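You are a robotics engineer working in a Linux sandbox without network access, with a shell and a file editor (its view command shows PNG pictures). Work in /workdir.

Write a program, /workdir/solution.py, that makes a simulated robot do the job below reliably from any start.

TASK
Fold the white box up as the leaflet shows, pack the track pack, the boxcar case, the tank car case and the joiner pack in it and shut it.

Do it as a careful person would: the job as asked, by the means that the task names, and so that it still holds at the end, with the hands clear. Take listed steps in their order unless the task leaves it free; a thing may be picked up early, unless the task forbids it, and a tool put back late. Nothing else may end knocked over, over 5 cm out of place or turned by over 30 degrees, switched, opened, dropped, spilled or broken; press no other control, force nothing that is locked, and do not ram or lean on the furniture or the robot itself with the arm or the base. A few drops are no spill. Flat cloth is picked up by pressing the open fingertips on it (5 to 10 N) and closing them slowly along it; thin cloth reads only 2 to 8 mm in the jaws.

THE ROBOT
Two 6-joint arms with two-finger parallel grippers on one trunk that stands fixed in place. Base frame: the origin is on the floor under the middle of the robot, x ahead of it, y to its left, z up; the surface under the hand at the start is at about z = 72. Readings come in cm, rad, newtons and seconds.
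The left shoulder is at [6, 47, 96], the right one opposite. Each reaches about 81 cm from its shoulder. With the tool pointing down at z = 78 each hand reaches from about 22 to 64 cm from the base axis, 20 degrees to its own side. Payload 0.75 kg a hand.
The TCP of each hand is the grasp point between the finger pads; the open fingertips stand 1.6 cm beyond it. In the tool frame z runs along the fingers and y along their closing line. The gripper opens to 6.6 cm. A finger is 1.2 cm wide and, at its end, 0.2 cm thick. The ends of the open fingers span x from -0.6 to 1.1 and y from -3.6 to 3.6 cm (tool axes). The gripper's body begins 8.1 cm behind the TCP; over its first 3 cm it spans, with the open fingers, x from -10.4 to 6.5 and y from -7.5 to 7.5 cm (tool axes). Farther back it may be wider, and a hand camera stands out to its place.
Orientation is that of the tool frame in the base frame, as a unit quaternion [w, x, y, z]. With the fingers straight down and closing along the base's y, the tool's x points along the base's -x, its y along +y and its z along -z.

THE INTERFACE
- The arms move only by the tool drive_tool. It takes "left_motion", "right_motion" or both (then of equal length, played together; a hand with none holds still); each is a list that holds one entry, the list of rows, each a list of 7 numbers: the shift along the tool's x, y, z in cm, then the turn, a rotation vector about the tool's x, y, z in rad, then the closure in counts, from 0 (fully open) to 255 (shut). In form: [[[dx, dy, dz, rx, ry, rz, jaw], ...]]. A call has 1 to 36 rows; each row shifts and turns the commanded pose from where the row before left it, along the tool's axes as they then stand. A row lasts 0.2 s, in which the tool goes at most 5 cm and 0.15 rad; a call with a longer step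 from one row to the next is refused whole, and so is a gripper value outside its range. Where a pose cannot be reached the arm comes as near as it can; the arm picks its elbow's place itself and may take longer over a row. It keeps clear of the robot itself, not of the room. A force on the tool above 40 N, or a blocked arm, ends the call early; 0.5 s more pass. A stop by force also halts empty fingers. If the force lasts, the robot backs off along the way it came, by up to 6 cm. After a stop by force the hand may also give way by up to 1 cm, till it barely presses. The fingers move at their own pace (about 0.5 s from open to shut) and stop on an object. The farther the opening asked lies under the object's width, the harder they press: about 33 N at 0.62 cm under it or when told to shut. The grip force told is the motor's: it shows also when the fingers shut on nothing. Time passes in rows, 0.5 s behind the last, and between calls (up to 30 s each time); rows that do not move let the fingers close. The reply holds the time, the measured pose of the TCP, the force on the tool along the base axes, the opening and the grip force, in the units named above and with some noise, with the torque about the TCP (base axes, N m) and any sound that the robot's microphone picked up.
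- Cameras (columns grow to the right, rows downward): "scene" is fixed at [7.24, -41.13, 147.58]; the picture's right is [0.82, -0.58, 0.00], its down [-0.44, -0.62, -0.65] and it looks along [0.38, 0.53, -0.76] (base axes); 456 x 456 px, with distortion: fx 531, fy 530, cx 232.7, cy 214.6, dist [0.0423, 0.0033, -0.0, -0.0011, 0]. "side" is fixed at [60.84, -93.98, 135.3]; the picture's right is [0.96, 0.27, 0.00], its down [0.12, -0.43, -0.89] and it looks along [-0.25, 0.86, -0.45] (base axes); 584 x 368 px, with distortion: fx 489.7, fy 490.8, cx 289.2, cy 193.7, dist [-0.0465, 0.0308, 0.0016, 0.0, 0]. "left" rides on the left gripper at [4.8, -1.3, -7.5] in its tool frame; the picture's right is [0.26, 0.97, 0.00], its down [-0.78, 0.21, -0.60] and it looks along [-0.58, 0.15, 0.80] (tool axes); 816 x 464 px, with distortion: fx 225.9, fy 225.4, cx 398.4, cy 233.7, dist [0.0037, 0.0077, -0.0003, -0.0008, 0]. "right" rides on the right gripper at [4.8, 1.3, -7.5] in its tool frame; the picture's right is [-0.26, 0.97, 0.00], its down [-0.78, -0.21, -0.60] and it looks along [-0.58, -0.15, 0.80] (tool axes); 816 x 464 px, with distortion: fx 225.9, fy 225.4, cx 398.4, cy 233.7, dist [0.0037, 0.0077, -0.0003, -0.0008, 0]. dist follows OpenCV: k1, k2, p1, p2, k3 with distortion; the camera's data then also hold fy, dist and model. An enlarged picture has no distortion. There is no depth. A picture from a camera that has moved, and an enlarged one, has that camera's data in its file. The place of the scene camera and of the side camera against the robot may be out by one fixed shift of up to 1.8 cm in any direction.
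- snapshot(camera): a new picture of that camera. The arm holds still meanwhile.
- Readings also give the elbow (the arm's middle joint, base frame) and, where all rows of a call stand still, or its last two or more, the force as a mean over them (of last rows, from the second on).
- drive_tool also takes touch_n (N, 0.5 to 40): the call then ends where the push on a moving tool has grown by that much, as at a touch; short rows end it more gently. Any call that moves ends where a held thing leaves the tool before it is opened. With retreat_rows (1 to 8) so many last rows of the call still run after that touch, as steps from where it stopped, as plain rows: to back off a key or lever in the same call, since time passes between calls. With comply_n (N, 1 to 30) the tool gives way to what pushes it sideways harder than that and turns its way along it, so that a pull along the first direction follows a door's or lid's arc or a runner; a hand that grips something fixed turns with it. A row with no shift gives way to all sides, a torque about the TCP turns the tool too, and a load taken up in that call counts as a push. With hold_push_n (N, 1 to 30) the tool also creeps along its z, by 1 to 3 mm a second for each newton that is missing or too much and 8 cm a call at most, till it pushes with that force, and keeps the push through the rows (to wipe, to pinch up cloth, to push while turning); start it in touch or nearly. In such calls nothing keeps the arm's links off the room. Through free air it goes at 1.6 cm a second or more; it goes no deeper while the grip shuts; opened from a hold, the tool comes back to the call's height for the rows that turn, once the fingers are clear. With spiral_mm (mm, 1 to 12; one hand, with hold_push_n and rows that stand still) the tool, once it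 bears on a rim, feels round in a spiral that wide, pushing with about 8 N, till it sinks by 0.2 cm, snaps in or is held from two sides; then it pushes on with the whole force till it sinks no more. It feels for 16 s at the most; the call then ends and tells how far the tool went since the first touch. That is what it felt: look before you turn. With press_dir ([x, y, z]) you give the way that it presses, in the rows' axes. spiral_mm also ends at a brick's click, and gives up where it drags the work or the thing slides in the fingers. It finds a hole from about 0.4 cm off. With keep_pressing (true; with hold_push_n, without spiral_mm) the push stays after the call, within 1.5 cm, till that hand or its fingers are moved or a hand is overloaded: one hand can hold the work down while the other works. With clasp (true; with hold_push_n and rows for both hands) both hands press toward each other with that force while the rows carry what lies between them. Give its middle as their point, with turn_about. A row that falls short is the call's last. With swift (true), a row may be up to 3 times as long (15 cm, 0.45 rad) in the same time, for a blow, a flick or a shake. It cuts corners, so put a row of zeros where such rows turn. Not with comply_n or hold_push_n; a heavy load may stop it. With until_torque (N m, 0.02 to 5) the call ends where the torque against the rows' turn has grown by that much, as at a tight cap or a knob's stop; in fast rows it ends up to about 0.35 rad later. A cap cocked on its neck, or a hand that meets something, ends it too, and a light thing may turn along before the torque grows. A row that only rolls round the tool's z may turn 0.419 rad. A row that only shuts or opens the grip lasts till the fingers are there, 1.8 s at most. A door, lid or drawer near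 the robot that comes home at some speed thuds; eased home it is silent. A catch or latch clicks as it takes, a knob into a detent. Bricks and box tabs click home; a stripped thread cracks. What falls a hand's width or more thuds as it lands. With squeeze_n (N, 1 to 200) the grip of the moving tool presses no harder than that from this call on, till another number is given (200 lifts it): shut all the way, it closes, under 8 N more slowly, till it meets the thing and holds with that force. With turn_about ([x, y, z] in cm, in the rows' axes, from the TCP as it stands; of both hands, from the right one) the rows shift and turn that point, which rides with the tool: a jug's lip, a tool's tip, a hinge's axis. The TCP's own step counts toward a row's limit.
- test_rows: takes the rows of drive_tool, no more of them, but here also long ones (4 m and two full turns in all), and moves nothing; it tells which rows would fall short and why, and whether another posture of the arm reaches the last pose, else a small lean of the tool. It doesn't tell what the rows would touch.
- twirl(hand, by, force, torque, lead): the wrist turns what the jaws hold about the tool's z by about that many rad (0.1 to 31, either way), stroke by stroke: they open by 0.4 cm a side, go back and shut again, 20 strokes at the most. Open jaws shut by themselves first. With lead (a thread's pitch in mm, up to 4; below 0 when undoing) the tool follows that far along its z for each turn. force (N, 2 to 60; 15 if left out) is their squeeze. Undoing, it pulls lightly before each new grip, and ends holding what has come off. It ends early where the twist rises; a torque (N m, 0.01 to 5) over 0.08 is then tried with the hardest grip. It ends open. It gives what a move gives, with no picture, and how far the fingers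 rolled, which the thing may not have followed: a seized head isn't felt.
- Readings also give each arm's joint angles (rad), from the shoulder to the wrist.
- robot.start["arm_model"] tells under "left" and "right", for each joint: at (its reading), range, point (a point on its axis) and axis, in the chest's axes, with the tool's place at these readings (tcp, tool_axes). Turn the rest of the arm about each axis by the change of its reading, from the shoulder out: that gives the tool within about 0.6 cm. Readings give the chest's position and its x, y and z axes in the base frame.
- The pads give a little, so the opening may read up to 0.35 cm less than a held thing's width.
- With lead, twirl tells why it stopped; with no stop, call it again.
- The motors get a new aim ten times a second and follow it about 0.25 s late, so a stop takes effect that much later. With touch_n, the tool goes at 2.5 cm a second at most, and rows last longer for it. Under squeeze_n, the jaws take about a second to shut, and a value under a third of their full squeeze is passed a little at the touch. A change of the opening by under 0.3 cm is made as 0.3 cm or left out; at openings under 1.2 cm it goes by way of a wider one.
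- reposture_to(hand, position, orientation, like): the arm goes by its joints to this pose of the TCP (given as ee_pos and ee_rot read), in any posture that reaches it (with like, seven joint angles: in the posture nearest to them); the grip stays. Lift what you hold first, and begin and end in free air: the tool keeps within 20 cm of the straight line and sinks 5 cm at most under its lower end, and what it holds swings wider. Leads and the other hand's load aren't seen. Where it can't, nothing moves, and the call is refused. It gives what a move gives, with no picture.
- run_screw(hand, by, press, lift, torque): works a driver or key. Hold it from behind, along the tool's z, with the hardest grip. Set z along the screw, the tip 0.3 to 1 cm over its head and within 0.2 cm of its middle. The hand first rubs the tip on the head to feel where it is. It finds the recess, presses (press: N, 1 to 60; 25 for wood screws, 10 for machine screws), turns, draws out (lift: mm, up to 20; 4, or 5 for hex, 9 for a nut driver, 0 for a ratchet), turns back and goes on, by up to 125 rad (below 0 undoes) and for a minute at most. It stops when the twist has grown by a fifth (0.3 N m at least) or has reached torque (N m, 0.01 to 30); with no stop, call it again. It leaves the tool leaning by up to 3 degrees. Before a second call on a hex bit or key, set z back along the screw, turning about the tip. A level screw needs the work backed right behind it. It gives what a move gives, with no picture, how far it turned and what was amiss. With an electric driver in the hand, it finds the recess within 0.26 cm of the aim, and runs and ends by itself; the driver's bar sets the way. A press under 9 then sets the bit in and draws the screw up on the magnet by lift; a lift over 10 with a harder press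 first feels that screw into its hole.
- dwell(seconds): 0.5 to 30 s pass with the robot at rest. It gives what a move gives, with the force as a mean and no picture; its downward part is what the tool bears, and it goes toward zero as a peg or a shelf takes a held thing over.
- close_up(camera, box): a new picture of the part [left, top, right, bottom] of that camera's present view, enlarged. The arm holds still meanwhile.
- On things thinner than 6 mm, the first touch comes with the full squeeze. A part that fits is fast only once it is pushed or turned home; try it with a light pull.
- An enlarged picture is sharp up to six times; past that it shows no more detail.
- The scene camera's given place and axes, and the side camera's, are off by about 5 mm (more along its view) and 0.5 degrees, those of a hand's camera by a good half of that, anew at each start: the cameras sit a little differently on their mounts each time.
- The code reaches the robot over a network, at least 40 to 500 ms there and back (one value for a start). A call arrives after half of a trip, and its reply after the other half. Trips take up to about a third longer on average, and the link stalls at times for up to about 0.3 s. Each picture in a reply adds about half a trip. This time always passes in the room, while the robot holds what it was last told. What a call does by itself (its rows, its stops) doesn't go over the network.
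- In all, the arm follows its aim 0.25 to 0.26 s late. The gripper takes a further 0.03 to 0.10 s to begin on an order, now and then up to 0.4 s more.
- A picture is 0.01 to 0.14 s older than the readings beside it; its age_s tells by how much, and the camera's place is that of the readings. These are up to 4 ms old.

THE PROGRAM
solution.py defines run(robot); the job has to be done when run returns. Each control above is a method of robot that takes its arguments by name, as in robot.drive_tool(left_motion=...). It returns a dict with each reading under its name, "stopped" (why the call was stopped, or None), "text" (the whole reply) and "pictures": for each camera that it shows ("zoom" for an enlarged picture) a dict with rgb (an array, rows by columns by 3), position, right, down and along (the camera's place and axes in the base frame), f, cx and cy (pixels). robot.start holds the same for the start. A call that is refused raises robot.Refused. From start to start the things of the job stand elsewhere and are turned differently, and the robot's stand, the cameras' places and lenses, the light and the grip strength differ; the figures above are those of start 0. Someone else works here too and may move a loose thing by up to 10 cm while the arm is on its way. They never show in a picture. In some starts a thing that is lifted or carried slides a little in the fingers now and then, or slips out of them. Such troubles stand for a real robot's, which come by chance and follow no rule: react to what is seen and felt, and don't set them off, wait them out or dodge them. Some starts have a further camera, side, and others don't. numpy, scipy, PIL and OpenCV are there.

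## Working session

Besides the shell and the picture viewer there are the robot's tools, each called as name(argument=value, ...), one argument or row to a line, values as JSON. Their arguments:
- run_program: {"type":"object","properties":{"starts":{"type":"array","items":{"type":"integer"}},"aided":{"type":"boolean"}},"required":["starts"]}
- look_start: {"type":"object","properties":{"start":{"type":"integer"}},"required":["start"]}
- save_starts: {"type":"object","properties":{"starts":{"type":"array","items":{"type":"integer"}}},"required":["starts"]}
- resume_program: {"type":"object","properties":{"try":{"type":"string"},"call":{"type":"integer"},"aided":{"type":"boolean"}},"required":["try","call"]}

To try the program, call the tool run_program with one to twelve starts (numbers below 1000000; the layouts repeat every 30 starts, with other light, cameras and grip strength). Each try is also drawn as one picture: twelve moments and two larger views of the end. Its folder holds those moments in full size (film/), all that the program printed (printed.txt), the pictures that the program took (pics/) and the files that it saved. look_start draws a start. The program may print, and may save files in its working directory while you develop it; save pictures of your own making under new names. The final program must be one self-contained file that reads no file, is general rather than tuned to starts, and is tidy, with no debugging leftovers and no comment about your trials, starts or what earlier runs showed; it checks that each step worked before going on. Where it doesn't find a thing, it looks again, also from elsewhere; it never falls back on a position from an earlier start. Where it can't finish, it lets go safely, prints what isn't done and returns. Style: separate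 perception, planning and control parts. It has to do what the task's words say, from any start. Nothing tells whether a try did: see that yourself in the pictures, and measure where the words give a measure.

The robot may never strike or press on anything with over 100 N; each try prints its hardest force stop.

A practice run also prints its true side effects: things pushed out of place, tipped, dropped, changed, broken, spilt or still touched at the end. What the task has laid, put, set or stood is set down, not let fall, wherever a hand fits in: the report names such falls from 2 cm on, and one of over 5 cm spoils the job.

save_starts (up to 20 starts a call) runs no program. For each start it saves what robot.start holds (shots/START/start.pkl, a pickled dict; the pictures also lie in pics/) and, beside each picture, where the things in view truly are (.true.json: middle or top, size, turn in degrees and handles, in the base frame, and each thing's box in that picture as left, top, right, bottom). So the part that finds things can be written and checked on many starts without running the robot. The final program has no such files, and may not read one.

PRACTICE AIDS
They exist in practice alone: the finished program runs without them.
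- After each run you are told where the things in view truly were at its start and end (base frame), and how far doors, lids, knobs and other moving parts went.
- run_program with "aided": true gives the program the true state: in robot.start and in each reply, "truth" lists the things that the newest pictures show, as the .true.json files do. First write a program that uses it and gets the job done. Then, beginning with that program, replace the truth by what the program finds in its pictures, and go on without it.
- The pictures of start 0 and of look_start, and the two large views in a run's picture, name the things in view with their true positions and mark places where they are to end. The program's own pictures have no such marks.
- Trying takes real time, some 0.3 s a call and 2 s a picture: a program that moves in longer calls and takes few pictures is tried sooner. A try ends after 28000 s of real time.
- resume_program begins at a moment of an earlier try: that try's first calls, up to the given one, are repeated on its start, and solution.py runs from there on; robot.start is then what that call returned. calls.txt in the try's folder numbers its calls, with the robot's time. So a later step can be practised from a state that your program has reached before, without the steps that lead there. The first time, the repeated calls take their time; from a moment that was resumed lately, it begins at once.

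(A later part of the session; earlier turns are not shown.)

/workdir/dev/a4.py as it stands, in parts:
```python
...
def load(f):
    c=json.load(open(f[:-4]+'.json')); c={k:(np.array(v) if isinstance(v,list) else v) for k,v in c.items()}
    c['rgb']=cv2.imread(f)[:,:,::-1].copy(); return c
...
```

```bash
cd /workdir; cat dev/p3.py; for f in e25 e28 e32; do echo "#### $f"; cat dev/$f.py; done
```

```text
def cosd(a): return np.cos(np.radians(a))
def sind(a): return np.sin(np.radians(a))
def slide(rig,box,x,y,yaw,arm=None,at=(0,5),closing=X):
    a=arm or rig.left; goal=Box(x,y,yaw)
    a.travel(box.at(*at,1.5),tool(box.R@closing),OPEN); a.settle()
    a.to(box.at(*at,0.1),F=-9*Z,step=0.7); a.to(goal.at(*at,0.1),tool(goal.R@closing),step=1.2,ang=0.05); a.settle(1,0.3)
    a.by(2*Z,F=0*Z)
class Crease:
    """A crease lying on the table: n points out over its flap, and turns about e raise the flap."""
    def __init__(s,box,name,length,along=0,flip=1):
        _,pivot,out,_=PANELS[name]; s.name,s.L,s.flip,s.edge=name,length,flip,length
        s.n=box.R@[*out,0]; s.e=np.cross(s.n,Z); s.C=box.at(*pivot)+along*s.e-(0.28*s.n if name=='inner wall' else 0)
    def ray(s,angle): return turn(s.e,angle)@s.n
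    def R(s,roll): return turn(s.e,roll)@tool(s.flip*s.n)
    def pin(s,out,roll,w,z=0.0):
        """the inner fingertip stands `out` beyond the crease"""
        return dict(p=s.C+out*s.n+z*Z+s.ray(roll)*w/2,R=s.R(roll))
    def pinch(s,r,angle,roll=None,off=0.0):
        return dict(p=s.C+MID*Z+r*s.ray(angle)+off*s.ray(angle-90 if roll is None else roll),R=s.R(angle-90 if roll is None else roll))
def see(rig,name):
    box=rig.look()
    if name not in rig.seen: box=rig.look(zoom=(box.on(name,*PANELS[name][1]),25))
    if name not in rig.seen: box=rig.look(cam='left')
    if name not in rig.seen: print('UNSEEN',name)
    return box
def angle_of(rig,name):
    t=see(rig,name).angles; return round(t[name]+(t['wall top'] if name=='inner wall' else 0),1)
def steps(a,b,d): return np.linspace(a,b,max(1,int(np.ceil(abs(b-a)/d)))+1)[1:]
PRESS=20
def springback(top): return max(0.0,0.58*(top-12))
GAP=0.55
def stance(a,c):
    p,R=a.pose(); d=c.n@(p-c.C)
    return d-a.width/2,d+a.width/2,np.degrees(np.arcsin(R[:,2]@c.n))
def catch(rig,a,c,lean=-1.3):
    p=c.C+c.n*(c.L+GAP-OPEN/2); roll=-3.0
    a.travel(p+0.8*Z,c.R(roll),OPEN,high=min(7,a.p[2]-TABLE) if np.linalg.norm(a.p-p)<2.5 else 7); a.settle()
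    for i in range(3):
        a.to(p,F=-PRESS*Z,step=0.5); gap=stance(a,c)[1]-c.L
        if abs(gap-GAP)<0.25 or i==2: break
        p=p+c.n*(GAP-gap); a.go(dict(F=0*Z),dict(p=p+0.5*Z),{})
    roll=lean; a.go(dict(R=c.R(roll)),{}); r1=stance(a,c)[2]
    if abs(r1-lean)>0.25: roll+=1.3*(lean-r1); a.go(dict(R=c.R(roll)),{})
    r2=stance(a,c)[2]; Te=c.e@rig.reply[a.name+'_torque']; segs=[dict(w=c.L-0.4),{}]
    for k in range(1,7): segs+=[dict(R=c.R(roll+0.3*k),p=p-c.n*gap/2*min(1,k/4)),{}]
    a.go(*segs,squeeze_n=6); w=a.width
    print('catch',c.name,'lands',i+1,'gap %.2f roll %.1f %.1f Te %.2f'%(gap,r1,r2,Te),'end',np.array(stance(a,c)),'w',w,rig.reply[a.name+'_finger_force'],'Fz',rig.reply[a.name+'_force'][2])
    return w,roll+1.8
def first(rig,a,c,top=20):
    w,t0=catch(rig,a,c); out=c.n@(a.p-c.C)-w/2; ws=[]
    for t,S in((2.5,6),(5,9),(8,11),(13,12),(20,12)) if w>c.L+0.05 else []:
        if t>top: break
        a.go(*[c.pin(out,x,w) for x in steps(t0,t,1.5)],squeeze_n=S); t0=t; ws.append((a.width,rig.reply[a.name+'_finger_force']))
        if a.width<c.L-0.2: break
    top=t0; t=angle_of(rig,c.name); w=max(a.width,c.L)
    a.go(*[c.pin(out,t,w) for t in steps(top,min(top,7),5)],dict(c.pin(out,min(top,6),w+0.5),w=w+0.5),dict(c.pin(out,1,OPEN),w=OPEN),dict(c.pin(out,1,OPEN,0.5),F=0*Z))
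    rest=angle_of(rig,c.name); print('  ==> top',t,'rest',rest,ws)
    return t
def rock(rig,a,c,rest,tilt=46,final=None,hold=0):
    L=c.L; D=min(OPEN-0.45-L*cosd(rest),L-0.45); r0=min(2.0,rest-5)
    a.go(dict(c.pin(-D,r0,OPEN,0.6),w=OPEN),{},{}); a.settle(2,0.12); a.go(dict(c.pin(-D,r0,OPEN),F=-PRESS*Z),step=0.5)
    h=L*sind(rest-r0)-D*sind(r0)
    lead=lambda t: np.degrees(np.arcsin(min(1,(h+D*sind(t))/L,sind(rest+(90-rest)*t/tilt))))
    span=lambda t: D*cosd(t)+L*cosd(lead(t))
    bite=lambda t: np.interp(lead(t),[45,65],[0.9,0.1])
    a.go(dict(c.pin(-D,r0,span(r0)),w=span(r0)),dict(w=span(r0)-bite(r0)),{},{},squeeze_n=9); w1=a.width
    a.go(*[dict(c.pin(-D,t,span(t)),w=span(t)-bite(t)) for t in steps(r0,tilt,3.5)]); w2=a.width; top=tilt+lead(tilt); t1=angle_of(rig,c.name)
    if final:
        gap=lambda x: D*cosd(tilt)-D*sind(tilt)*np.tan(np.radians(x-90-tilt))
        ws=steps(span(tilt),max(0.3,gap(final)),0.35); top=final
        a.go(*[dict(c.pin(-D,tilt,w),w=w) for w in ws],{},{},squeeze_n=200); a.show('  folded'); t1=(t1,angle_of(rig,c.name))
        if hold: rig.wait(hold)
        a.go(*[dict(c.pin(-D,tilt,w),w=w) for w in ws[::-2]])
    new=springback(top); back=[t for t in steps(tilt,r0,5) if t+lead(t)>new+12] or [tilt]
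    a.go(*[dict(c.pin(-D,t,span(t)),w=span(t)-bite(t)) for t in back],dict(c.pin(-D,back[-1],span(back[-1])+0.7),w=span(back[-1])+0.7),dict(c.pin(-D,1,OPEN),w=OPEN),dict(c.pin(-D,1,OPEN,0.6),F=0*Z))
    print('  rock D %.2f'%D,'w %.2f/%.2f %.2f/%.2f'%(w1,span(r0),w2,span(tilt)),'top %.0f'%top,t1,'rest %.1f'%new,angle_of(rig,c.name),'crease err %.2f'%(c.n@(c.C-Crease(rig.look(),c.name,c.L).C)),'#%d'%len(rig.log))
    return new
def orient(a,c):
    def room(f):
        c.flip=f; return a.room([c.pin(-D,t,w) for D,t,w in((0.5,-3,6),(1,46,5.8),(3,46,1))])
    c.flip=max((1,-1),key=room)
def raise_flap(rig,a,name,L,along,goal,final,hold=0,flip=1):
    for i in range(10):
        box=see(rig,name); rest=box.angles[name]+(box.angles['wall top'] if name=='inner wall' else 0); c=Crease(box,name,L,along,flip)
        if rest>goal: break
        orient(a,c)
        if rest<4.5: first(rig,a,c,36 if name=='inner wall' else 20)
        else: rock(rig,a,c,rest,final=final if rest>45 else None,hold=hold)
    a.by(7*Z)
def carry(rig,a,x,y,yaw,name='right side',v=4):
    box=rig.look(); u=9.1*(1 if 'right' in name else -1); goal=Box(x,y,yaw)
    a.travel(box.at(u,v,7),tool(box.R[:,0]),3.0,high=8); a.settle(); a.to(box.at(u,v,3.2),step=1); a.go(dict(w=0),{},squeeze_n=200)
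    a.to(goal.at(u,v,3.3),tool(goal.R[:,0]),step=1.5,ang=0.06); a.go({},{}); a.settle(); a.go(dict(w=2.5),{}); a.by(5*Z)
def leaning(arm,p,tilt,closing=None):
    """tool tilted toward its own shoulder"""
    out=unit(np.r_[(p-arm.kin.shoulder)[:2],0]); along=out*sind(tilt)-Z*cosd(tilt)
    return tool(out if closing is None else closing,along)
def pin_down(rig,a,p,tilt=35,N=15):
    R=max((leaning(a,p,tilt)@turn(Z,f) for f in(0,180)),key=lambda R:a.room([dict(p=p,R=R)]))
    a.travel(p+1.5*Z,R,0.0,high=9); a.settle(); a.to(p,F=-N*Z,step=0.7)
def unpin(a): a.go(dict(F=0*Z),dict(p=a.p+6*Z))
def ear_pose(box,su,sv,angle,flip,r=4.3,z=3.3):
    d=box.R@[-su*sind(angle),sv*cosd(angle),0]
    return dict(p=box.at(9.1*su,8.22*sv,z)+r*d,R=tool(flip*np.cross(Z,d)))
def fold_ear(rig,a,su,sv,top=158,hold=0):
    name=('right' if su>0 else 'left')+(' back' if sv>0 else ' front')+' ear'; box=rig.look(); rest=box.angles[name]
    flip=max((1,-1),key=lambda f:a.room([ear_pose(box,su,sv,t,f) for t in [rest,*steps(rest,top,10)]]))
    pose=lambda t,**k: ear_pose(box,su,sv,t,flip,**k)
    a.travel(**pose(rest,z=6.5),w=3.0,high=8); a.settle(); a.go(pose(rest),step=1); a.go(dict(w=0),{},squeeze_n=200); w=a.width
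    a.go(*[pose(t) for t in steps(rest,top,7.5)],{},{},ang=0.14); a.show('  ear',box); t1=rig.look().angles[name]
    if hold: rig.wait(hold)
    a.go(*[pose(t) for t in steps(top,92,7.5)],dict(w=2.5),{},pose(92,z=7.5),ang=0.14)
    print(name,'flip',flip,'w',w,'top',t1,'rest',rig.look('after').angles[name])
def side_grip(box,roll=0,v=3,z=3.3,su=1):
    T=turn(box.R[:,1],-su*roll)
    return dict(p=box.at(-9.1*su,v)+T@box.R@[18.2*su,0,z],R=T@tool(box.R[:,0]))
def take_side(rig,a,v=3,su=1):
    box=rig.look(); g=side_grip(box,0,v,su=su)
    a.travel(g['p']+3.7*Z,g['R'],3.0,high=8); a.settle(); a.go(g,step=1); a.go(dict(w=0),{},squeeze_n=200)
    return box
def curl_pose(box,u,v,z,lean,side,w):
    R=box.R@turn(Y,-side)@turn(X,lean)@DOWN
    return dict(p=box.at(u,v-8.45,z)-R[:,1]*w/2,R=R,w=w)
def blend(a,b,t): return Box(*(np.array([a.x,a.y,a.yaw])*(1-t)+t*np.array([b.x,b.y,b.yaw])))
def fold_front(rig,a,b,B0,B1):
    take_side(rig,a); a.go(side_grip(B0),{},{},step=1.5,ang=0.06); a.settle(); rig.look('held')
    a.go(side_grip(B0,16),{},{},step=1,ang=0.05); a.settle(); rig.look('tilted')
    g=curl_pose(B0,5.5,-12.5,2.0,45,0,0); b.travel(g['p'],g['R'],0,high=10); b.settle()
    b.go(curl_pose(B0,5.5,-9.9,2.0,45,0,0),{},{},step=0.7); b.settle(); b.show('under',B0); rig.look('under')
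    path=[(0,5,-9.0,3.0,45,0,0),(0.15,4,-7.5,4.3,45,0,0),(0.4,3,-5.5,6.2,45,0,1.5),(0.7,1.5,-3,7.8,45,0,3),(1,0,-0.3,8.6,45,0,4.6),None,
          (1,0,1.4,8.3,45,0,4.6),(1,0,2.8,7.3,45,0,4.6),(1,0,3.5,5.4,40,5,4.7),(1,0,3.3,3.8,25,12,3.75),(1,0,2.9,2.2,10,20,3.05),(1,0,2.4,0.9,0,22,2.5),None]
    segs=[]
    for k in path:
        if k: B=blend(B0,B1,k[0]); segs.append(dict(left=side_grip(B),right=curl_pose(B,*k[1:]))); continue
        rig.play(segs+[dict(left={},right={})]*2,step=0.7,ang=0.06); segs=[]; b.show('curl',B); rig.look('curl')
    b.settle(3); b.show('low',B1); rig.look('low')
    b.go(curl_pose(B1,0,0.56,0.9,0,22,0.64),{},dict(w=0),{},{},step=0.3); b.show('squeezed',B1); rig.look('squeezed'); rig.snap('right')
    rig.wait(3); b.show('waited',B1); rig.look('waited')
    b.go(dict(w=2.5),{}); rig.look('opened'); b.go(dict(w=0),{},{}); b.show('again',B1); rig.look('again')
    b.go(dict(w=2.5),{}); b.go(dict(p=b.p-10*b.R[:,2])); a.go(dict(w=2.5),{}); a.by(6*Z); rig.look('free')
def lean_tool(box,lean,side=0): return box.R@turn(Y,-side)@turn(X,lean)@DOWN
def lidstate(rig,tag):
    got={}
    for cam in('scene','left','right'):
        b=rig.look(cam=cam); got.update({k:v['now'] for k,v in rig.seen.items() if 'now' in v})
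        if all(k in got for k in('back wall','lid','lid flap')): break
    t=rig.truth['white box']; print(tag,t['centre'],t['yaw'],t['tilt'],[got.get(k) for k in('back wall','lid','lid flap','left lid wing','right lid wing')],'#%d'%len(rig.log))

def lid_push(B,al,fi,s=13.3,n=0.0):
    S=B.but(back_wall=al,lid=fi); lean=np.interp(al+fi,[30,90,180],[-62,-50,-25])
    return dict(p=S.on('lid',0,13.69+s,-0.2-n),R=lean_tool(B,lean))
def raise_back(rig,a,b):
    B=rig.look(); push=lambda *x: lid_push(B,*x)
    R=push(0,0)['R']; a.travel(B.at(0,37,4.5),R,0,high=14); a.settle()
    def clamp(pitch,z=2.8):
        T=turn(B.R[:,0],pitch); return dict(p=B.at(0,-8.5)+T@B.R@[0,0.3,z],R=T@lean_tool(B,0,25))
    g=clamp(0,7.5); b.travel(g['p'],g['R'],2.5,high=9); b.settle(); b.go(clamp(0),step=1); b.settle(); b.go(dict(w=0),{},squeeze_n=200); B=rig.look()
    b.go(clamp(16),{},{},ang=0.05); a.to(B.at(0,26.5,4.5),step=1.5)
    rig.play([dict(left=push(t,0),right=clamp(p)) for t,p in((20,16),(30,16),(40,8),(50,0))],step=1.5)
    a.go(*[push(x,0) for x in steps(50,90,5)],*[push(90,x) for x in steps(0,25,5)],step=1.5); rig.wait(6)
    a.go(*[push(90,x) for x in steps(25,0,5)],*[push(x,0) for x in steps(90,35,5)],step=1.5)
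    b.go(dict(w=2.5),{}); b.go(dict(p=b.p-6*b.R[:,2])); lidstate(rig,'back up')
SPOTS={'joiner pack':(2.3,4.0,True),'tank car case':(4.7,-2.5,False),'boxcar case':(-0.2,-2.5,False),'track pack':(-5.0,0,False)}
def pack(rig,b):
    for name,(u,v,across) in SPOTS.items():
        B=rig.look(); find(rig,name); t=rig.truth[name]; width=t['size'][0 if across else 1]; yaw=t['yaw']+(90 if across else 0)
        p=np.r_[t['centre'][:2],TABLE+0.6+0.75]; q=B.at(u,v,0.16+0.75)
        R=max((turn(Z,yaw+k-90)@turn(X,30)@tool(-X) for k in(0,180)),key=lambda R:b.room([dict(p=p,R=R),dict(p=p+6.5*Z,R=R)])); Q=B.R@turn(X,30)@tool(-X)
        b.travel(p+4*Z,R,min(OPEN,width+2.2),high=9); b.settle(); b.to(p+0.3*Z,step=1); b.show('pick0'); b.settle(); b.show('pick1'); b.go(dict(p=p),dict(w=0),{},{},squeeze_n=20); w=b.width; f0=rig.reply['right_force']
        b.go(dict(p=p+7*Z),dict(q=b.solve(q+7*Z,Q)),{},{},step=2.5); b.settle(); b.go(dict(p=q+0.6*Z),{},step=1.2); b.show('put0'); b.settle(); b.show('put1'); b.go(dict(p=q-0.1*Z),{},step=0.4)
        b.go(dict(w=w+0.8),{}); b.go(dict(p=q+7*Z),step=2); B=rig.look(); t=rig.truth[name]
        print(name,'w',w,'at',B.R.T@(t['centre']-B.at(0,0)),t['yaw']-B.yaw,t['tilt'])

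def straddle(B,phi,s=5.3,zq=3.6,bw=87,gap=0.0):
    S=B.but(back_wall=bw,lid=180-bw-phi); P,Q=S.on('lid',0,13.69+s,-0.08),S.on('back wall',0,8.45+zq,-0.08-gap)
    d=B.R.T@(P-Q); return dict(p=(P+Q)/2,R=lean_tool(B,-np.degrees(np.arctan2(d[2],-d[1]))),w=np.linalg.norm(d))
def lower_lid(rig,a,b):
    B=rig.look(); push=lambda *x: lid_push(B,*x)
    R=lean_tool(B,50); b.travel(B.at(0,-10.5,4.5),R,0,high=9); b.settle(); b.to(B.at(0,-8.7,3.6),step=0.7); b.settle()
    a.go(*[push(x,0) for x in steps(35,90,5)],{},step=1.5); lidstate(rig,'up')
    a.go(*[push(90,x) for x in steps(0,48,4)],{},step=1.5); lidstate(rig,'lid 48')
    a.go(*[push(90,x) for x in steps(48,74,4)],{},step=1); lidstate(rig,'lid 74'); B=rig.look()
    g=straddle(B,20); P=g['p']-g['R'][:,1]*g['w']/2; at=lambda lean,w: dict(p=P+lean_tool(B,lean)[:,1]*w/2,R=lean_tool(B,lean),w=w)
    a.go(at(-8,0),{},step=0.8); lidstate(rig,'slid'); a.go(at(-8,6.55),{},step=0.4); lidstate(rig,'open')
    a.go(at(-20,6.55),at(-30,6.55),{},ang=0.05); lidstate(rig,'straddle'); B=rig.look()
    a.go(straddle(B,20,gap=0.0),{},{},step=0.4); a.settle(); lidstate(rig,'phi 20'); a.show('',B); b.show('',B)
def vee(B,phi,th,a=3.0,r=2.8,u=0,side=0,bw=86.3,extra=0.0):
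    S=B.but(back_wall=bw,lid=180-bw-phi,lid_flap=th); P,Q=S.on('lid',u,30-a,-0.08),S.on('lid flap',u,30+r,-0.08)
    d=B.R.T@(P-Q); R=B.R@turn(X,np.degrees(np.arctan2(d[2],d[1])))@turn(Y,-side)@DOWN
    return dict(p=(P+Q)/2,R=R,w=np.linalg.norm(d)+extra)
def tuck_in(rig,a,b,top=110):
    S=rig.look(); b.go(dict(p=b.p+S.R@[0,-6,2]),dict(p=b.p+S.R@[0,-7,9]))
    B=rig.look(); t=B.angles; bw=t['back wall']; phi=180-bw-t['lid']; th=t['lid flap']; print('from',bw,phi,th,B.x-S.x,B.y-S.y)
    g=vee(B,phi,th,bw=bw); b.go(dict(g,p=g['p']-4*g['R'][:,2]),dict(p=g['p']-1.5*g['R'][:,2]),{},{}); b.settle()
    b.go(g,{},step=0.5); lidstate(rig,'touch'); b.show('',B); B=S
    for f,x in((20,72),(20,90),(19,top),(15,top),(11.5,top-4)):
        b.go(vee(B,f,x),{},{},step=0.3); b.settle(); lidstate(rig,str((f,x))); b.show('',B)
        if x>95: rig.snap('right')
    P=b.p+b.R[:,1]*b.w/2; at=lambda lean,w,dz=0: dict(p=P-lean_tool(B,lean)[:,1]*w/2+dz*Z,R=lean_tool(B,lean),w=w)
    b.go(at(20,4.6),at(15,6.5),{},step=0.5,ang=0.06); lidstate(rig,'opened'); rig.snap('right')
    b.go(at(15,6.5,-2.5),dict(F=-6*Z),{},{},step=0.4); lidstate(rig,'pressed'); b.show('',B); rig.wait(10)
    a.go(dict(p=a.p-5*a.R[:,2]),step=0.7); lidstate(rig,'left off')
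    b.go(dict(F=0*Z),dict(p=b.p+3*Z),step=0.4); lidstate(rig,'up'); b.by(8*Z); a.by(10*Z); rig.wait(30); lidstate(rig,'end'); rig.snap('right'); rig.snap('left')
def find(rig,name):
    if name not in rig.seen: rig.look(zoom=(rig.truth[name]['centre'],30))
    if name not in rig.seen: rig.look(cam='right')
    print(name,name in rig.seen,rig.truth[name]['centre'],rig.truth[name]['yaw'])
#### e25
def run(robot):
    rig=Rig(robot,CAL[15]); a=rig.left
    try:
        raise_flap(rig,a,'right side',5.25,-3,84,152,10); rig.look('right up')
        carry(rig,a,41,20,0); rig.look('carried')
        raise_flap(rig,a,'left side',5.25,0,84,152,25,flip=-1)
        rig.look('end')
    except Trouble as e: print(e)
    finally: rig.save()
#### e28
def run(robot):
    rig=Rig(robot,CAL[15]); a,b=rig.left,rig.right
    try:
        rig.resume(); carry(rig,a,40,25.5,0); box=rig.look('start')
        for su in(1,-1):
            box=rig.look(); pin_down(rig,b,box.at(-6*su,-17.5,0.2),N=10)
            for sv in(-1,1): fold_ear(rig,a,su,sv,hold=5)
            unpin(b)
        b.park(); rig.look('ears')
        fold_front(rig,a,b,Box(40,25.5,0),Box(38,17.5,10))
    except Trouble as e: print(e)
    finally: rig.save()
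#### e32
def ang(rig,tag):
    t=rig.look().angles; fw,wt,iw=t['front wall'],t['wall top'],t['inner wall']; a=np.cumsum([fw,wt,iw]); L=np.array([5.22,0.48,5.32])
    print(tag,fw,wt,iw,'tab v %.2f z %.2f'%(-8.45-(L*cosd(a)).sum(),0.08+(L*sind(a)).sum()),'w',rig.right.width,rig.reply['right_finger_force'],'z %.2f'%(rig.right.pose()[0][2]-TABLE),'#%d'%len(rig.log))
def run(robot):
    rig=Rig(robot,CAL[15]); a,b=rig.left,rig.right; B0,B1=Box(40,25.5,0),Box(38,14,10)
    try:
        rig.resume()
        take_side(rig,a); a.go(side_grip(B0),{},{},step=1.5,ang=0.06); a.settle()
        a.go(side_grip(B0,16),{},{},step=1,ang=0.05); a.settle()
        g=curl_pose(B0,5.5,-12.5,2.0,45,0,0); b.travel(g['p'],g['R'],0,high=10); b.settle()
        b.go(curl_pose(B0,5.5,-9.9,2.0,45,0,0),{},{},step=0.7); b.settle()
        path=[(0,5,-9.0,3.0,45,0,0),(0.15,4,-7.5,4.3,45,0,0),(0.4,3,-5.5,6.2,45,0,1.5),(0.7,1.5,-3,7.8,45,0,3),(1,0,-0.3,8.6,45,0,4.6),
          (1,0,1.4,8.3,45,0,4.6),(1,0,2.8,7.3,45,0,4.6),(1,0,3.5,5.4,40,5,4.7),(1,0,3.3,3.8,25,12,3.75),(1,0,2.9,2.4,10,20,3.05),(1,0,2.4,1.8,0,22,2.5)]
        segs=[]
        for k in path: B=blend(B0,B1,k[0]); segs.append(dict(left=side_grip(B),right=curl_pose(B,*k[1:])))
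        rig.play(segs+[dict(left={},right={})]*2,step=0.7,ang=0.06); b.settle(3); ang(rig,'low')
        for w,z in((1.8,1.6),(1.3,1.3),(0.95,1.0),(0.6,0.7)):
            b.go(curl_pose(B1,0,w-0.08,z,0,22,w),{},{},step=0.3); ang(rig,'close')
        b.go(dict(w=0),{},{}); ang(rig,'shut')
        for S in(12,20,200):
            b.go(dict(w=1.0),{}); ang(rig,'loose'); b.go(curl_pose(B1,0,0.9,2.0,0,22,1.0),{},{},step=0.5); ang(rig,'up')
            b.go(dict(w=0),{},{},squeeze_n=S); ang(rig,'sq%d'%S)
            b.go(dict(p=b.p-1.0*Z,F=-15*Z),{},{},step=0.3); ang(rig,'drag'); b.go(dict(F=0*Z))
        b.go(dict(w=2.5),{}); ang(rig,'opened'); b.go(dict(p=b.p-10*b.R[:,2])); ang(rig,'free')
        a.go(side_grip(Box(41,22,0),0),{},{},step=1.5,ang=0.06); a.go(side_grip(Box(41,22,0),25),{},{},side_grip(Box(41,22,0),0),{},step=1.5,ang=0.06)
        a.go(dict(w=2.5),{}); a.by(6*Z); ang(rig,'carried'); rig.look('end')
        for l in rig.log:
            t=l['reply'].get('text','')
            if 'click' in t or 'sound' in t: print(t[-200:])
    except Trouble as e: print(e)
    finally: rig.save()
```

```bash
cd /workdir; for f in e33 e35 e36 e37 e38 fit0; do echo "#### $f"; cat dev/$f.py; done
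```

```text
#### e33
def run(robot):
    rig=Rig(robot,CAL[15]); a,b=rig.left,rig.right
    try:
        rig.resume(); b.park(); carry(rig,a,44,15,0); rig.look('carried')
        raise_flap(rig,a,'right lid wing',4.65,0,80,165,8)
        raise_flap(rig,a,'left lid wing',4.65,0,80,165,8)
        raise_flap(rig,a,'lid flap',4.6,5,80,167,8)
        rig.look('done')
    except Trouble as e: print(e)
    finally: rig.save()
#### e35
def lean_tool(box,lean,side=0): return box.R@turn(Y,-side)@turn(X,lean)@DOWN
def lidstate(rig,tag):
    got={}
    for cam in('scene','left','right'):
        b=rig.look(cam=cam); got.update({k:v['now'] for k,v in rig.seen.items() if 'now' in v})
        if all(k in got for k in('back wall','lid','lid flap')): break
    t=rig.truth['white box']; print(tag,t['centre'],t['yaw'],t['tilt'],[got.get(k) for k in('back wall','lid','lid flap','left lid wing','right lid wing')],'#%d'%len(rig.log))
def run(robot):
    rig=Rig(robot,CAL[15]); a,b=rig.left,rig.right
    try:
        rig.resume(); carry(rig,a,39,13,12); B=rig.look('carried')
        def push(al,fi,s=13.3,n=0.0):
            S=B.but(back_wall=al,lid=fi); lean=np.interp(al+fi,[30,90,180],[-62,-50,-25])
            return dict(p=S.on('lid',0,13.69+s,-0.2-n),R=lean_tool(B,lean))
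        R=push(0,0)['R']; a.travel(B.at(0,35,4.5),R,0,high=14); a.settle()
        def clamp(pitch,z=2.8):
            T=turn(B.R[:,0],pitch); return dict(p=B.at(0,-8.5)+T@B.R@[0,0.3,z],R=T@lean_tool(B,0,25))
        g=clamp(0,7.5); b.travel(g['p'],g['R'],2.5,high=9); b.settle(); b.go(clamp(0),step=1); b.settle(); b.go(dict(w=0),{},squeeze_n=200); B=rig.look()
        b.go(clamp(16),{},{},ang=0.05); a.to(B.at(0,26.5,4.5),step=1.5)
        rig.play([dict(left=push(t,0),right=clamp(p)) for t,p in((20,16),(30,16),(40,8),(50,0))],step=1.5)
        a.go(*[push(x,0) for x in steps(50,90,5)],*[push(90,x) for x in steps(0,25,5)],step=1.5); lidstate(rig,'up'); rig.wait(6)
        a.go(*[push(90,x) for x in steps(25,0,5)],*[push(x,0) for x in steps(90,45,5)],step=1.5); lidstate(rig,'back')
        b.go(dict(w=2.5),{}); b.go(dict(p=b.p-6*b.R[:,2])); lidstate(rig,'free'); B=rig.look()
        R=min((tool(f*B.R[:,0],B.R@[0,sind(45),-cosd(45)]) for f in(1,-1)),key=lambda R:-b.room([dict(p=B.at(-9.1,-3.6,4.0),R=R)])); print('camera side',B.R.T@R[:,0])
        p=B.at(-9.1,-3.6,4.0); b.travel(p-5*R[:,2],R,2.2,high=10); b.settle(); b.to(p,step=1); b.settle(); b.go(dict(w=0),{}); lidstate(rig,'side clamp'); b.show('clamp',B)
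        a.go(*[push(x,0) for x in steps(45,90,5)],step=1.5); fi=0
        for t in(30,38,46,55):  a.go(*[push(90,x) for x in steps(fi,t,4)],{},step=1.5); fi=t; lidstate(rig,'lid %d'%t)
        b.go(dict(w=1.5),{},{}); lidstate(rig,'let go'); b.go(dict(p=b.p-12*b.R[:,2])); lidstate(rig,'away')
        for t in(65,72,78,84,90):  a.go(*[push(90,x) for x in steps(fi,t,3)],{},step=1); fi=t; lidstate(rig,'lid %d'%t)
        a.go(dict(p=a.p-0.4*Z,F=-8*Z),{},{}); lidstate(rig,'pressed'); rig.wait(10); lidstate(rig,'waited')
        a.go(dict(F=0*Z),dict(p=a.p+2*Z),step=0.3); lidstate(rig,'up 2'); a.by(4*Z,step=1); lidstate(rig,'free'); rig.wait(10); lidstate(rig,'end')
    except Trouble as e: print(e)
    finally: rig.save()
#### e36
def run(robot):
    rig=Rig(robot,CAL[15]); a,b=rig.left,rig.right
    try:
        rig.resume(); a.by(6*Z); carry(rig,a,41.5,5.5,-17,'left side'); rig.look('carried')
        raise_back(rig,a,b); pack(rig,b); lower_lid(rig,a,b); tuck_in(rig,a,b)
    except Trouble as e: print(e)
    finally: rig.save()
#### e37
def run(robot):
    rig=Rig(robot,CAL[15]); out=[]
    for x,y,z,tilt in((32,22,84,20),(50,15,82,30),(42,38,86,0)):
        for a,s in((rig.left,1),(rig.right,-1)):
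            p=np.array([x,s*y,z]); rig.reset(a,p,leaning(a,p,tilt)@turn(Z,90 if leaning(a,p,tilt)[2,1]>=0 else 90)@turn(Z,0)) if 0 else rig.reset(a,p,turn(Y,-tilt)@DOWN)
        q0={h:a.kin.inverse(*a.cmd) for h,a in rig.arms.items()}
        for d in[0.03,0.06,'w',0.05,0.04,0.03,0.02,0.01,0,-0.01,'w',0,0.01,0.02,0.03,0.04,0.05,-0.1,'w']:
            if d=='w': rig.wait(6)
            else:
                dq=d*np.array([1,-1,1,1,1,1.]); rig.call('drive_tool',**{h+'_motion':a.encode([(*a.kin.forward(q0[h]+last+(dq-last)*t),OPEN) for t in((0.33,0.66,1,1) if abs(dq-last).max()>0.02 else (1,1))]) for h,a in rig.arms.items() for last in[globals().get('LAST',0*dq)]}); last=globals()['LAST']=dq
            out.append((d,{h:(q0[h]+last,np.array(rig.reply[h+'_joint angles'])[Kinematics.JOINTS]) for h in q0}))
        globals()['LAST']=np.zeros(6)
    pickle.dump(out,open('id.pkl','wb'))
#### e38
def run(robot):
    rig=Rig(robot,CAL[15]); a,b=rig.left,rig.right
    try:
        rig.resume(); B=rig.look(); a.go(lid_push(B,35,0,n=1.0),{},{})
        lower_lid(rig,a,b); tuck_in(rig,a,b)
    except Trouble as e: print(e)
    finally: rig.save()
#### fit0
from scipy.optimize import least_squares
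def outline():
    pts=[];nrm=[]
    polys=[np.array(p[3],np.float32) for p in PANELS.values()]
    for poly in polys:
        for a,b in zip(poly,np.roll(poly,-1,0)):
            L=np.linalg.norm(b-a); n=np.array([b[1]-a[1],a[0]-b[0]])/L
            for s in np.arange(0.4,L-0.3,0.6):
                p=a+(b-a)*s/L
                ins=[any(cv2.pointPolygonTest(q,tuple(map(float,p+k*n*0.7)),False)>0 for q in polys) for k in(1,-1)]
                if ins[0]!=ins[1]: pts.append([*p,0.13]); nrm.append([*(n if ins[1] else -n),0])
    return np.array(pts),np.array(nrm)
OP,ON=outline()
def moved(c,x,about):
    R=rv(x[3:]); d=dict(c); d['position']=about+R@(c['position']-about)+x[:3]
    for k in('right','down','along'): d[k]=R@c[k]
    return d
def fit(c,P,N,about,x=None,reach=(30,20,12,8,4,3,3)):
    g=np.log(cv2.GaussianBlur(c['rgb'].astype(np.float32),(0,0),0.8).mean(2)+5)
    H,W=g.shape; x=np.zeros(6) if x is None else x
    for r in reach:
        d=moved(c,x,about); ok=(P-d['position'])@d['along']>3
        p=project(d,P); T=np.cross(N,[0,0,1]); t=project(d,P+0.05*T)-p; n=np.stack([t[:,1],-t[:,0]],1); n/=np.linalg.norm(n,axis=1)[:,None]
        n*=np.sign(((project(d,P+0.05*N)-p)*n).sum(1))[:,None]
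        ok&=(p[:,0]>3)&(p[:,0]<W-4)&(p[:,1]>3)&(p[:,1]<H-4)
        s=np.arange(-r-2,r+2.1,0.5); q=p[:,None]+s[None,:,None]*n[:,None]
        v=ndimage.map_coordinates(g,[q[...,1],q[...,0]],order=1,mode='nearest')
        gr=(v[:,:-4]-v[:,4:])*(v[:,4:]>np.log(55)); k=gr.argmax(1); i=np.arange(len(k)); ok&=(gr[i,k]>0.1)&(k>0)&(k<gr.shape[1]-1)
        k=np.clip(k,1,gr.shape[1]-2); a,b,e=gr[i,k-1],gr[i,k],gr[i,k+1]; off=s[2:-2][k]+0.25*(a-e)/np.minimum(a-2*b+e,-1e-6)
        tgt=(p+off[:,None]*n)[ok]
        f=lambda x: np.r_[((project(moved(c,x,about),P[ok])-tgt)*n[ok]).sum(1),x[:3]/1,x[3:]/0.06]
        x=least_squares(f,x,loss='cauchy',f_scale=max(0.5,r/5),x_scale=[1,1,1,.05,.05,.05]).x
    return x,ok.sum(),np.median(np.abs(f(x)))
def coarse(c,P,N,about,span=7.5,step=1.5):
    g=np.log(cv2.GaussianBlur(c['rgb'].astype(np.float32),(0,0),2.0).mean(2)+5); H,W=g.shape
    A=np.radians(np.arange(-span,span+.1,step)); best=[]
    for a in A:
        for b_ in A:
            for e in A:
                x=np.array([0,0,0,a,b_,e]); d=moved(c,x,about); z=(P-d['position'])@d['along']
                s=0.025*np.abs(z)[:,None]
                i=project(d,P-s*N); o=project(d,P+s*N); ok=(z>3)&(i[:,0]>1)&(i[:,0]<W-2)&(i[:,1]>1)&(i[:,1]<H-2)
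                vi=ndimage.map_coordinates(g,[i[ok,1],i[ok,0]],order=1,mode='nearest'); vo=ndimage.map_coordinates(g,[o[ok,1],o[ok,0]],order=1,mode='nearest')
                best.append(((np.clip(vi-vo,-0.3,0.3)*(np.minimum(vi,vo)>np.log(55))).sum(),x))
    best.sort(key=lambda t:-t[0]); return best[0][1]
```

```bash
cd /workdir; cat dev/m3.py | sed -n 60,183p; cat tools/mont.py tools/mock.py tools/truth.py; ls runs | tail -20; ls runs/061_start0 runs/061_start0/pics | head -50
```

```text
    @property
    def width(s): return s.rig.reply[s.name+'_grip_width']
    def sync(s):
        s.q=s.joints(); s.p,s.R=s.pose(); s.F=np.zeros(3); s.lead=np.zeros(6); s.bias=np.zeros(6); s.cmd=s.read()
    def solve(s,p,R):
        q=s.kin.inverse(p,R)
        if q is None or s.kin.margin(q-s.offsets)<0: raise Trouble('%s hand cannot reach %s %s'%(s.name,p,q))
        return q
    def aim(s,q,F):
        p,R,pts,axes=s.kin.chain(q); up,fore,z=unit(pts[2]-pts[1]),unit(pts[3]-pts[2]),R[:,2]
        masses=np.array([0*z,18*up+6*fore+3*z,11*fore+z,7*z,6*z,0*z])
        sag=(np.cross(masses,-Z)*axes).sum(1)*1e-3; load=np.cross(axes,p-pts)@F/100/STIFF
        return s.kin.forward(q-s.offsets-sag+s.lead+s.bias+load)
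    def row(s,q,F,w):
        s.lead=np.clip(s.lead+3*(q-s.q),-FRIC,FRIC); s.q=q
        return (*s.aim(q,F),w)
    def encode(s,aims):
        rows=[]
        for p,R,w in aims:
            p0,R0=s.cmd; s.cmd=p,R
            rows.append([*map(float,R0.T@(p-TIP*R[:,2]-p0+TIP*R0[:,2])),*map(float,rotvec(R0.T@R)),float(np.clip(255*(1-w/OPEN),0,255))])
        return [rows]
    def need(s,g,step,ang):
        if 'q' in g:
            dq=np.abs(g['q']-s.q); return max(dq[:3].sum()*60/step,dq.sum()/ang,0)
        return max(np.linalg.norm(g.get('p',s.p)-s.p)/step,np.linalg.norm(rotvec(s.R.T@g.get('R',s.R)))/ang,np.linalg.norm(g.get("F",s.F)-s.F)/10)
    def rows(s,g,n):
        q0,p0,R0,w0,F0=s.q,s.p,s.R,s.w,s.F
        p,R=s.kin.forward(g['q']) if 'q' in g else (np.array(g.get('p',p0),float),g.get('R',R0))
        w,F,d=g.get('w',w0),np.array(g.get('F',F0),float),rotvec(R0.T@R)
        ts=np.arange(1,n+1)/n
        qs=[q0+(g['q']-q0)*t if 'q' in g else s.solve(p0+(p-p0)*t,R0@rotation(d*t)) for t in ts]
        if np.abs(np.diff([q0]+qs,axis=0)).max()>1: raise Trouble('wrist wraps')
        s.p,s.R,s.w,s.F=p,R,w,F
        return [s.row(q,F0+(F-F0)*t,w0+(w-w0)*t) for q,t in zip(qs,ts)]
    def go(s,*segs,**k): return s.rig.play([{s.name:g} for g in segs],**k)
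    def to(s,p=None,R=None,w=None,F=None,**k): return s.go({n:v for n,v in dict(p=p,R=R,w=w,F=F).items() if v is not None},**k)
    def by(s,d,**k): return s.to(s.p+d,**k)
    def room(s,poses):
        qs=[s.kin.inverse(g['p'],g['R']) for g in poses]
        if any(q is None for q in qs) or (len(qs)>1 and np.abs(np.diff(qs,axis=0)).max()>2): return -1.0
        return min(s.kin.margin(q-s.offsets) for q in qs)
    def error(s): return s.pose()[0]-s.p
    def settle(s,n=2,tol=0.08):
        for i in range(n):
            if np.linalg.norm(s.error())<tol: break
            e=s.q-s.joints(); want=np.sign(e)*FRIC; off=np.abs(e)>1e-3*np.array([1,1,1,2,2,4]); same=np.abs(want-s.lead)<0.5*FRIC
            s.bias+=np.where(off,np.where(same,0.9,0.4)*e,0); s.lead=np.where(off,want,s.lead); s.go({})
    def travel(s,p,R,w=None,high=12):
        """up, across by the joints, down"""
        z=TABLE+high; segs=[]; s.bias*=0
        if s.p[2]<z-0.5: segs.append(dict(p=np.r_[s.p[:2],z],F=np.zeros(3)))
        segs.append(dict(q=s.solve(np.r_[p[:2],max(z,p[2])],R),w=s.w if w is None else w))
        segs+=[dict(p=p,R=R),{},{},{}]
        return s.go(*segs,step=4,ang=0.13)
    def park(s): s.travel(np.array([34,28 if s.name=='left' else -24,TABLE+20.]),DOWN,high=16)
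    def show(s,tag,box=None):
        p,R=s.pose(); d=p-s.p
        if box: p,d=box.R.T@(p-box.at(0,0)),box.R.T@d
        r=s.rig.reply; print(tag,s.name[0],p,'off',d,np.round(np.degrees(rotvec(R@s.R.T)),1),'F',r[s.name+'_force'],'w',s.width,r[s.name+'_finger_force'],'#%d'%len(s.rig.log))
class Rig:
    def __init__(s,robot,cal):
        s.robot=robot; s.reply=robot.start; s.log=[]; s.truth={}; s.note(robot.start)
        s.left,s.right=Arm(s,'left',cal['left']),Arm(s,'right',cal['right']); s.arms={'left':s.left,'right':s.right}
    def note(s,r):
        s.seen={t['name'].replace('white box ',''):t for t in r.get('truth') or []}; s.truth.update(s.seen)
    def call(s,name,**k):
        r=getattr(s.robot,name)(**k)
        if 't' in r: s.reply=r
        s.note(r)
        s.log.append(dict(name=name,args=k,reply={a:b for a,b in r.items() if a!='pictures'},pics={c:{a:b for a,b in p.items() if a!='rgb'} for c,p in r.get('pictures',{}).items()}))
        return r
    def save(s): pickle.dump(s.log,open('log.pkl','wb'))
    def snap(s,c): return s.call('snapshot',camera=c)['pictures'][c]
    def wait(s,t): s.call('dwell',seconds=t)
    def split(s,rows):
        out={h:[] for h in rows}; last={h:s.arms[h].cmd for h in rows}
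        for aims in zip(*rows.values()):
            moves={h:(p-last[h][0],rotvec(last[h][1].T@R),w) for h,(p,R,w) in zip(rows,aims)}
            n=max(int(max(np.linalg.norm(d)/4.6,np.linalg.norm(r)/0.145))+1 for d,r,_ in moves.values())
            for h,(d,r,w) in moves.items():
                out[h]+=[(last[h][0]+d*t/n,last[h][1]@rotation(r*t/n),w) for t in range(1,n+1)]; last[h]=out[h][-1][:2]
        return out
    def play(s,segs,step=3,ang=0.1,**k):
        hands=[h for h in s.arms if any(h in g for g in segs)]; rows={h:[] for h in hands}
        for g in segs:
            n=max(1,*(int(np.ceil(s.arms[h].need(g.get(h,{}),step,ang)-1e-6)) for h in hands))
            for h in hands: rows[h]+=s.arms[h].rows(g.get(h,{}),n)
        i=0; s.lost=False; rows=s.split(rows)
        while i<len(rows[hands[0]]):
            r=s.call('drive_tool',**{h+'_motion':s.arms[h].encode(rows[h][i:i+36]) for h in hands},**k)
            for l in r['text'].split('\n'):
                if 'sound' in l or 'heard' in l or 'short' in l: print('  TEXT',l[:200])
            if 'out of reach' in r['text'] and not r['stopped']: r['stopped']='short'
            if not r['stopped']: i+=36; continue
            print('STOP',r['stopped'][:120],'#%d'%len(s.log))
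            if 'left the tool' in r['stopped']:
                s.lost=True; i=min(i+int(re.search(r'row (\d+)',r['stopped'])[1]),len(rows[hands[0]])-1)
                for a in s.arms.values(): a.cmd=a.read()
                rows=s.split({h:rows[h][i:] for h in hands}); i=0
                continue
            for a in s.arms.values(): a.sync()
            return False
        return True
    def resume(s):
        for a in s.arms.values(): s.reset(a,a.p+2*Z,a.R); a.w=a.width
    def reset(s,arm,p,R):
        arm.F=np.zeros(3); arm.lead*=0; arm.bias*=0; arm.q=arm.solve(p,R); arm.p,arm.R=np.array(p,float),R; arm.cmd=c=arm.aim(arm.q,arm.F)
        s.call('reposture_to',hand=arm.name,position=[float(x) for x in c[0]-TIP*c[1][:,2]],orientation=[float(x) for x in np.roll(Rotation.from_matrix(c[1]).as_quat(),1)])
    def look(s,tag=None,cam='scene',zoom=None):
        if zoom is None: s.snap(cam)
        else:
            c=s.robot.start['pictures'].get(cam) or s.snap(cam); u,v=project(c,zoom[0]); H,W=c['rgb'].shape[:2]; hv=zoom[1]; hu=hv*W/H
            u=np.clip(u,hu,W-hu); v=np.clip(v,hv,H-hv); s.call('close_up',camera=cam,box=[int(x) for x in(u-hu,v-hv,u+hu,v+hv)])
        t=s.truth['white box']; b=Box(*t['centre'][:2],t['yaw'],{k:v['now'] for k,v in s.truth.items() if 'now' in v})
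        if tag: print('  LOOK',tag,t['centre'],t['yaw'],t.get('tilt'),{''.join(w[0] for w in k.split()):v['now'] for k,v in s.seen.items() if abs(v.get('now',0))>1.5},'#%d'%len(s.log))
        return b
def project(c,P):
    d=np.asarray(P,float)-c['position']; z=d@c['along']; x=d@c['right']/z; y=d@c['down']/z
    if 'dist' in c:
        k1,k2,p1,p2,k3=c['dist']; r2=x*x+y*y; g=1+r2*(k1+r2*(k2+r2*k3))
        x,y=x*g+2*p1*x*y+p2*(r2+2*x*x),y*g+p1*(r2+2*y*y)+2*p2*x*y
    return np.stack([c['cx']+c['f']*x,c['cy']+c.get('fy',c['f'])*y],-1)
DOWN=np.diag([-1.,1,-1])
import sys,glob
from PIL import Image, ImageDraw
def mont(files,out,cols=4,w=450,label=True):
    ims=[Image.open(f).convert('RGB') for f in files]
    ims=[i.resize((w,int(i.height*w/i.width)),Image.LANCZOS) for i in ims]
    rows=(len(ims)+cols-1)//cols
    hs=[max(i.height for i in ims[r*cols:(r+1)*cols]) for r in range(rows)]
    W=Image.new('RGB',(w*cols,sum(hs)))
    for k,(i,f) in enumerate(zip(ims,files)):
        x,y=(k%cols)*w,sum(hs[:k//cols])
        W.paste(i,(x,y))
        if label: ImageDraw.Draw(W).text((x+3,y+3),f.split('/')[-1][:-4],fill=(255,255,0))
    W.save(out)
if __name__=='__main__':
    mont(sys.argv[4:],sys.argv[1],int(sys.argv[2]),int(sys.argv[3]))
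"""dry run of solution.py: perfect arms, constant truth"""
import sys,runpy,copy,numpy as np,os
sys.path.insert(0,'/workdir/tools')
from truth import start,truth
from scipy.spatial.transform import Rotation as Ro
ns={}; exec(open('/workdir/dev/k3.py').read(),ns)
class Refused(Exception): pass
class Mock:
    Refused=Refused
    def __init__(s,n,over=None):
        s.start=start(n); s.T=list(truth(n).values())
        for t in s.T:
            t.update((over or {}).get(t['name'].replace('white box ',''),{}))
        for k,v in (over or {}).items():
            if 'now' in v and not any(t['name']=='white box '+k for t in s.T): s.T.append(dict(name='white box '+k,**v))
        s.start['truth']=s.T; s.r={k:v for k,v in s.start.items() if k not in('pictures','arm_model')}; s.r['text']=''
        s.K={h:ns['Kinematics'](s.start['arm_model'][h],np.array([0,0,96.])) for h in('left','right')}
    def put(s,h,p,R):
        q=s.K[h].inverse(p+1.6*R[:,2],R)
        if q is None: print('MOCK: out of reach',h,p); return
        s.r[h+'_ee_pos']=list(p); s.r[h+'_ee_rot']=list(np.roll(Ro.from_matrix(R).as_quat(),1)); s.r[h+'_joint angles']=[q[0],q[1],0,*q[2:]]
    def drive_tool(s,**k):
        for h in('left','right'):
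            for row in k.get(h+'_motion',[[]])[0]:
                if np.linalg.norm(row[:3])>5 or (np.linalg.norm(row[3:6])>0.15): raise Refused('step %s'%row)
                p=np.array(s.r[h+'_ee_pos']); R=Ro.from_quat(np.roll(s.r[h+'_ee_rot'],-1)).as_matrix()
                s.put(h,p+R@row[:3],R@Ro.from_rotvec(row[3:6]).as_matrix()); s.r[h+'_grip_width']=round(6.59*(1-row[6]/255),2)
        s.r['t']+=0.5+0.2*max(len(k.get(h+'_motion',[[]])[0]) for h in('left','right'))
        return dict(s.r)
    def reposture_to(s,hand,position,orientation,**k):
        s.put(hand,np.array(position),Ro.from_quat(np.roll(orientation,-1)).as_matrix()); return dict(s.r)
    def test_rows(s,**k): return dict(text='')
    def dwell(s,seconds): s.r['t']+=seconds; return dict(s.r)
    def snapshot(s,camera): return dict(pictures={camera:s.start['pictures'][camera]},truth=s.T,text='',stopped=None)
    def close_up(s,camera,box): return dict(pictures={'zoom':s.start['pictures'][camera]},truth=s.T,text='',stopped=None)
if __name__=='__main__':
    os.makedirs('/tmp/mock',exist_ok=True); os.chdir('/tmp/mock')
    m=Mock(int(sys.argv[1]),eval(sys.argv[2]) if len(sys.argv)>2 else None); runpy.run_path('/workdir/solution.py')['run'](m); print('mock time',m.r['t'])
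import json,glob,pickle,os
def truth(s):
    d={}
    for f in glob.glob(f'/workdir/shots/{s}/pics/*.true.json'):
        for t in json.load(open(f))['things']:
            d.setdefault(t['name'],t)
    return d
def start(s):
    return pickle.load(open(f'/workdir/shots/{s}/start.pkl','rb'))
051_start15
052_start15
053_start15
054_start15
055_start15
055_start22
055_start6
056_start15
057_start15
058_start15
059_start15
060_start15
061_start0
061_start11
061_start14
061_start20
061_start24
061_start29
061_start6
061_start8
runs/061_start0:
calls.txt
film
film.png
log.pkl
pics
printed.txt
solution.py

runs/061_start0/pics:
000_left.json
000_left.png
000_right.json
000_right.png
000_scene.json
000_scene.png
000_side.json
000_side.png
005_left.json
005_left.png
006_right.json
006_right.png
009_left.json
009_left.png
010_right.json
010_right.png
013_left.json
013_left.png
014_right.json
014_right.png
018_left.json
018_left.png
021_left.json
021_left.png
024_left.json
024_left.png
029_left.json
029_left.png
033_left.json
033_left.png
036_left.json
036_left.png
040_left.json
040_left.png
044_left.json
044_left.png
049_right.json
049_right.png
053_right.json
053_right.png
```

```bash
cd /workdir; python3 tools/mont.py pics/t.png 3 600 runs/061_start0/pics/0{05,06,09,10,13,14}_*.png runs/061_start8/pics/0{05,06,09,10,13,14}_*.png; python3 - <<'E'
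import pickle
d=pickle.load(open('runs/061_start0/log.pkl','rb'))
G=d['guard']; print(len(G))
for g in G[:3]+G[50:52]: print(g[0],g[2][:400])
print(d['start'].keys()); print(d['start']['pictures']['left'].keys())
E
```

```text
112
[16.  15.   3.5] left hand would fall short: row 3 (row 3: the arm would meet the robot's body; short by 4.4 cm and 0.0 rad; no clear posture reaches the last pose from here)
[16.  15.   3.5] left hand would fall short: row 3 (row 3: the arm would meet the robot's body; short by 7.5 cm and 0.0 rad; no clear posture reaches the last pose from here)
[16.  15.   3.5] left hand would fall short: row 3 (row 3: the arm would meet the robot's body; short by 4.2 cm and 0.0 rad; no clear posture reaches the last pose from here)
[16. 15.  7.] left hand would fall short: row 3 (row 3: joint 6 at its end (1 is at the shoulder); short by 19.9 cm and 0.017 rad; no clear posture reaches the last pose from here)
[16. 15.  7.] left hand would fall short: row 3 (row 3: the arm would meet the robot's body; short by 9.4 cm and 0.0 rad; no clear posture reaches the last pose from here)
dict_keys(['stopped', 'text', 't', 'left_ee_pos', 'left_ee_rot', 'left_force', 'left_torque', 'left_grip_width', 'left_finger_force', 'left_joint angles', 'left_elbow', 'right_ee_pos', 'right_ee_rot', 'right_force', 'right_torque', 'right_grip_width', 'right_finger_force', 'right_joint angles', 'right_elbow', 'chest position', 'chest axes', 'truth', 'pictures', 'arm_model'])
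dict_keys(['position', 'right', 'down', 'along', 'f', 'cx', 'cy', 'fy', 'dist', 'model', 'age_s'])
```

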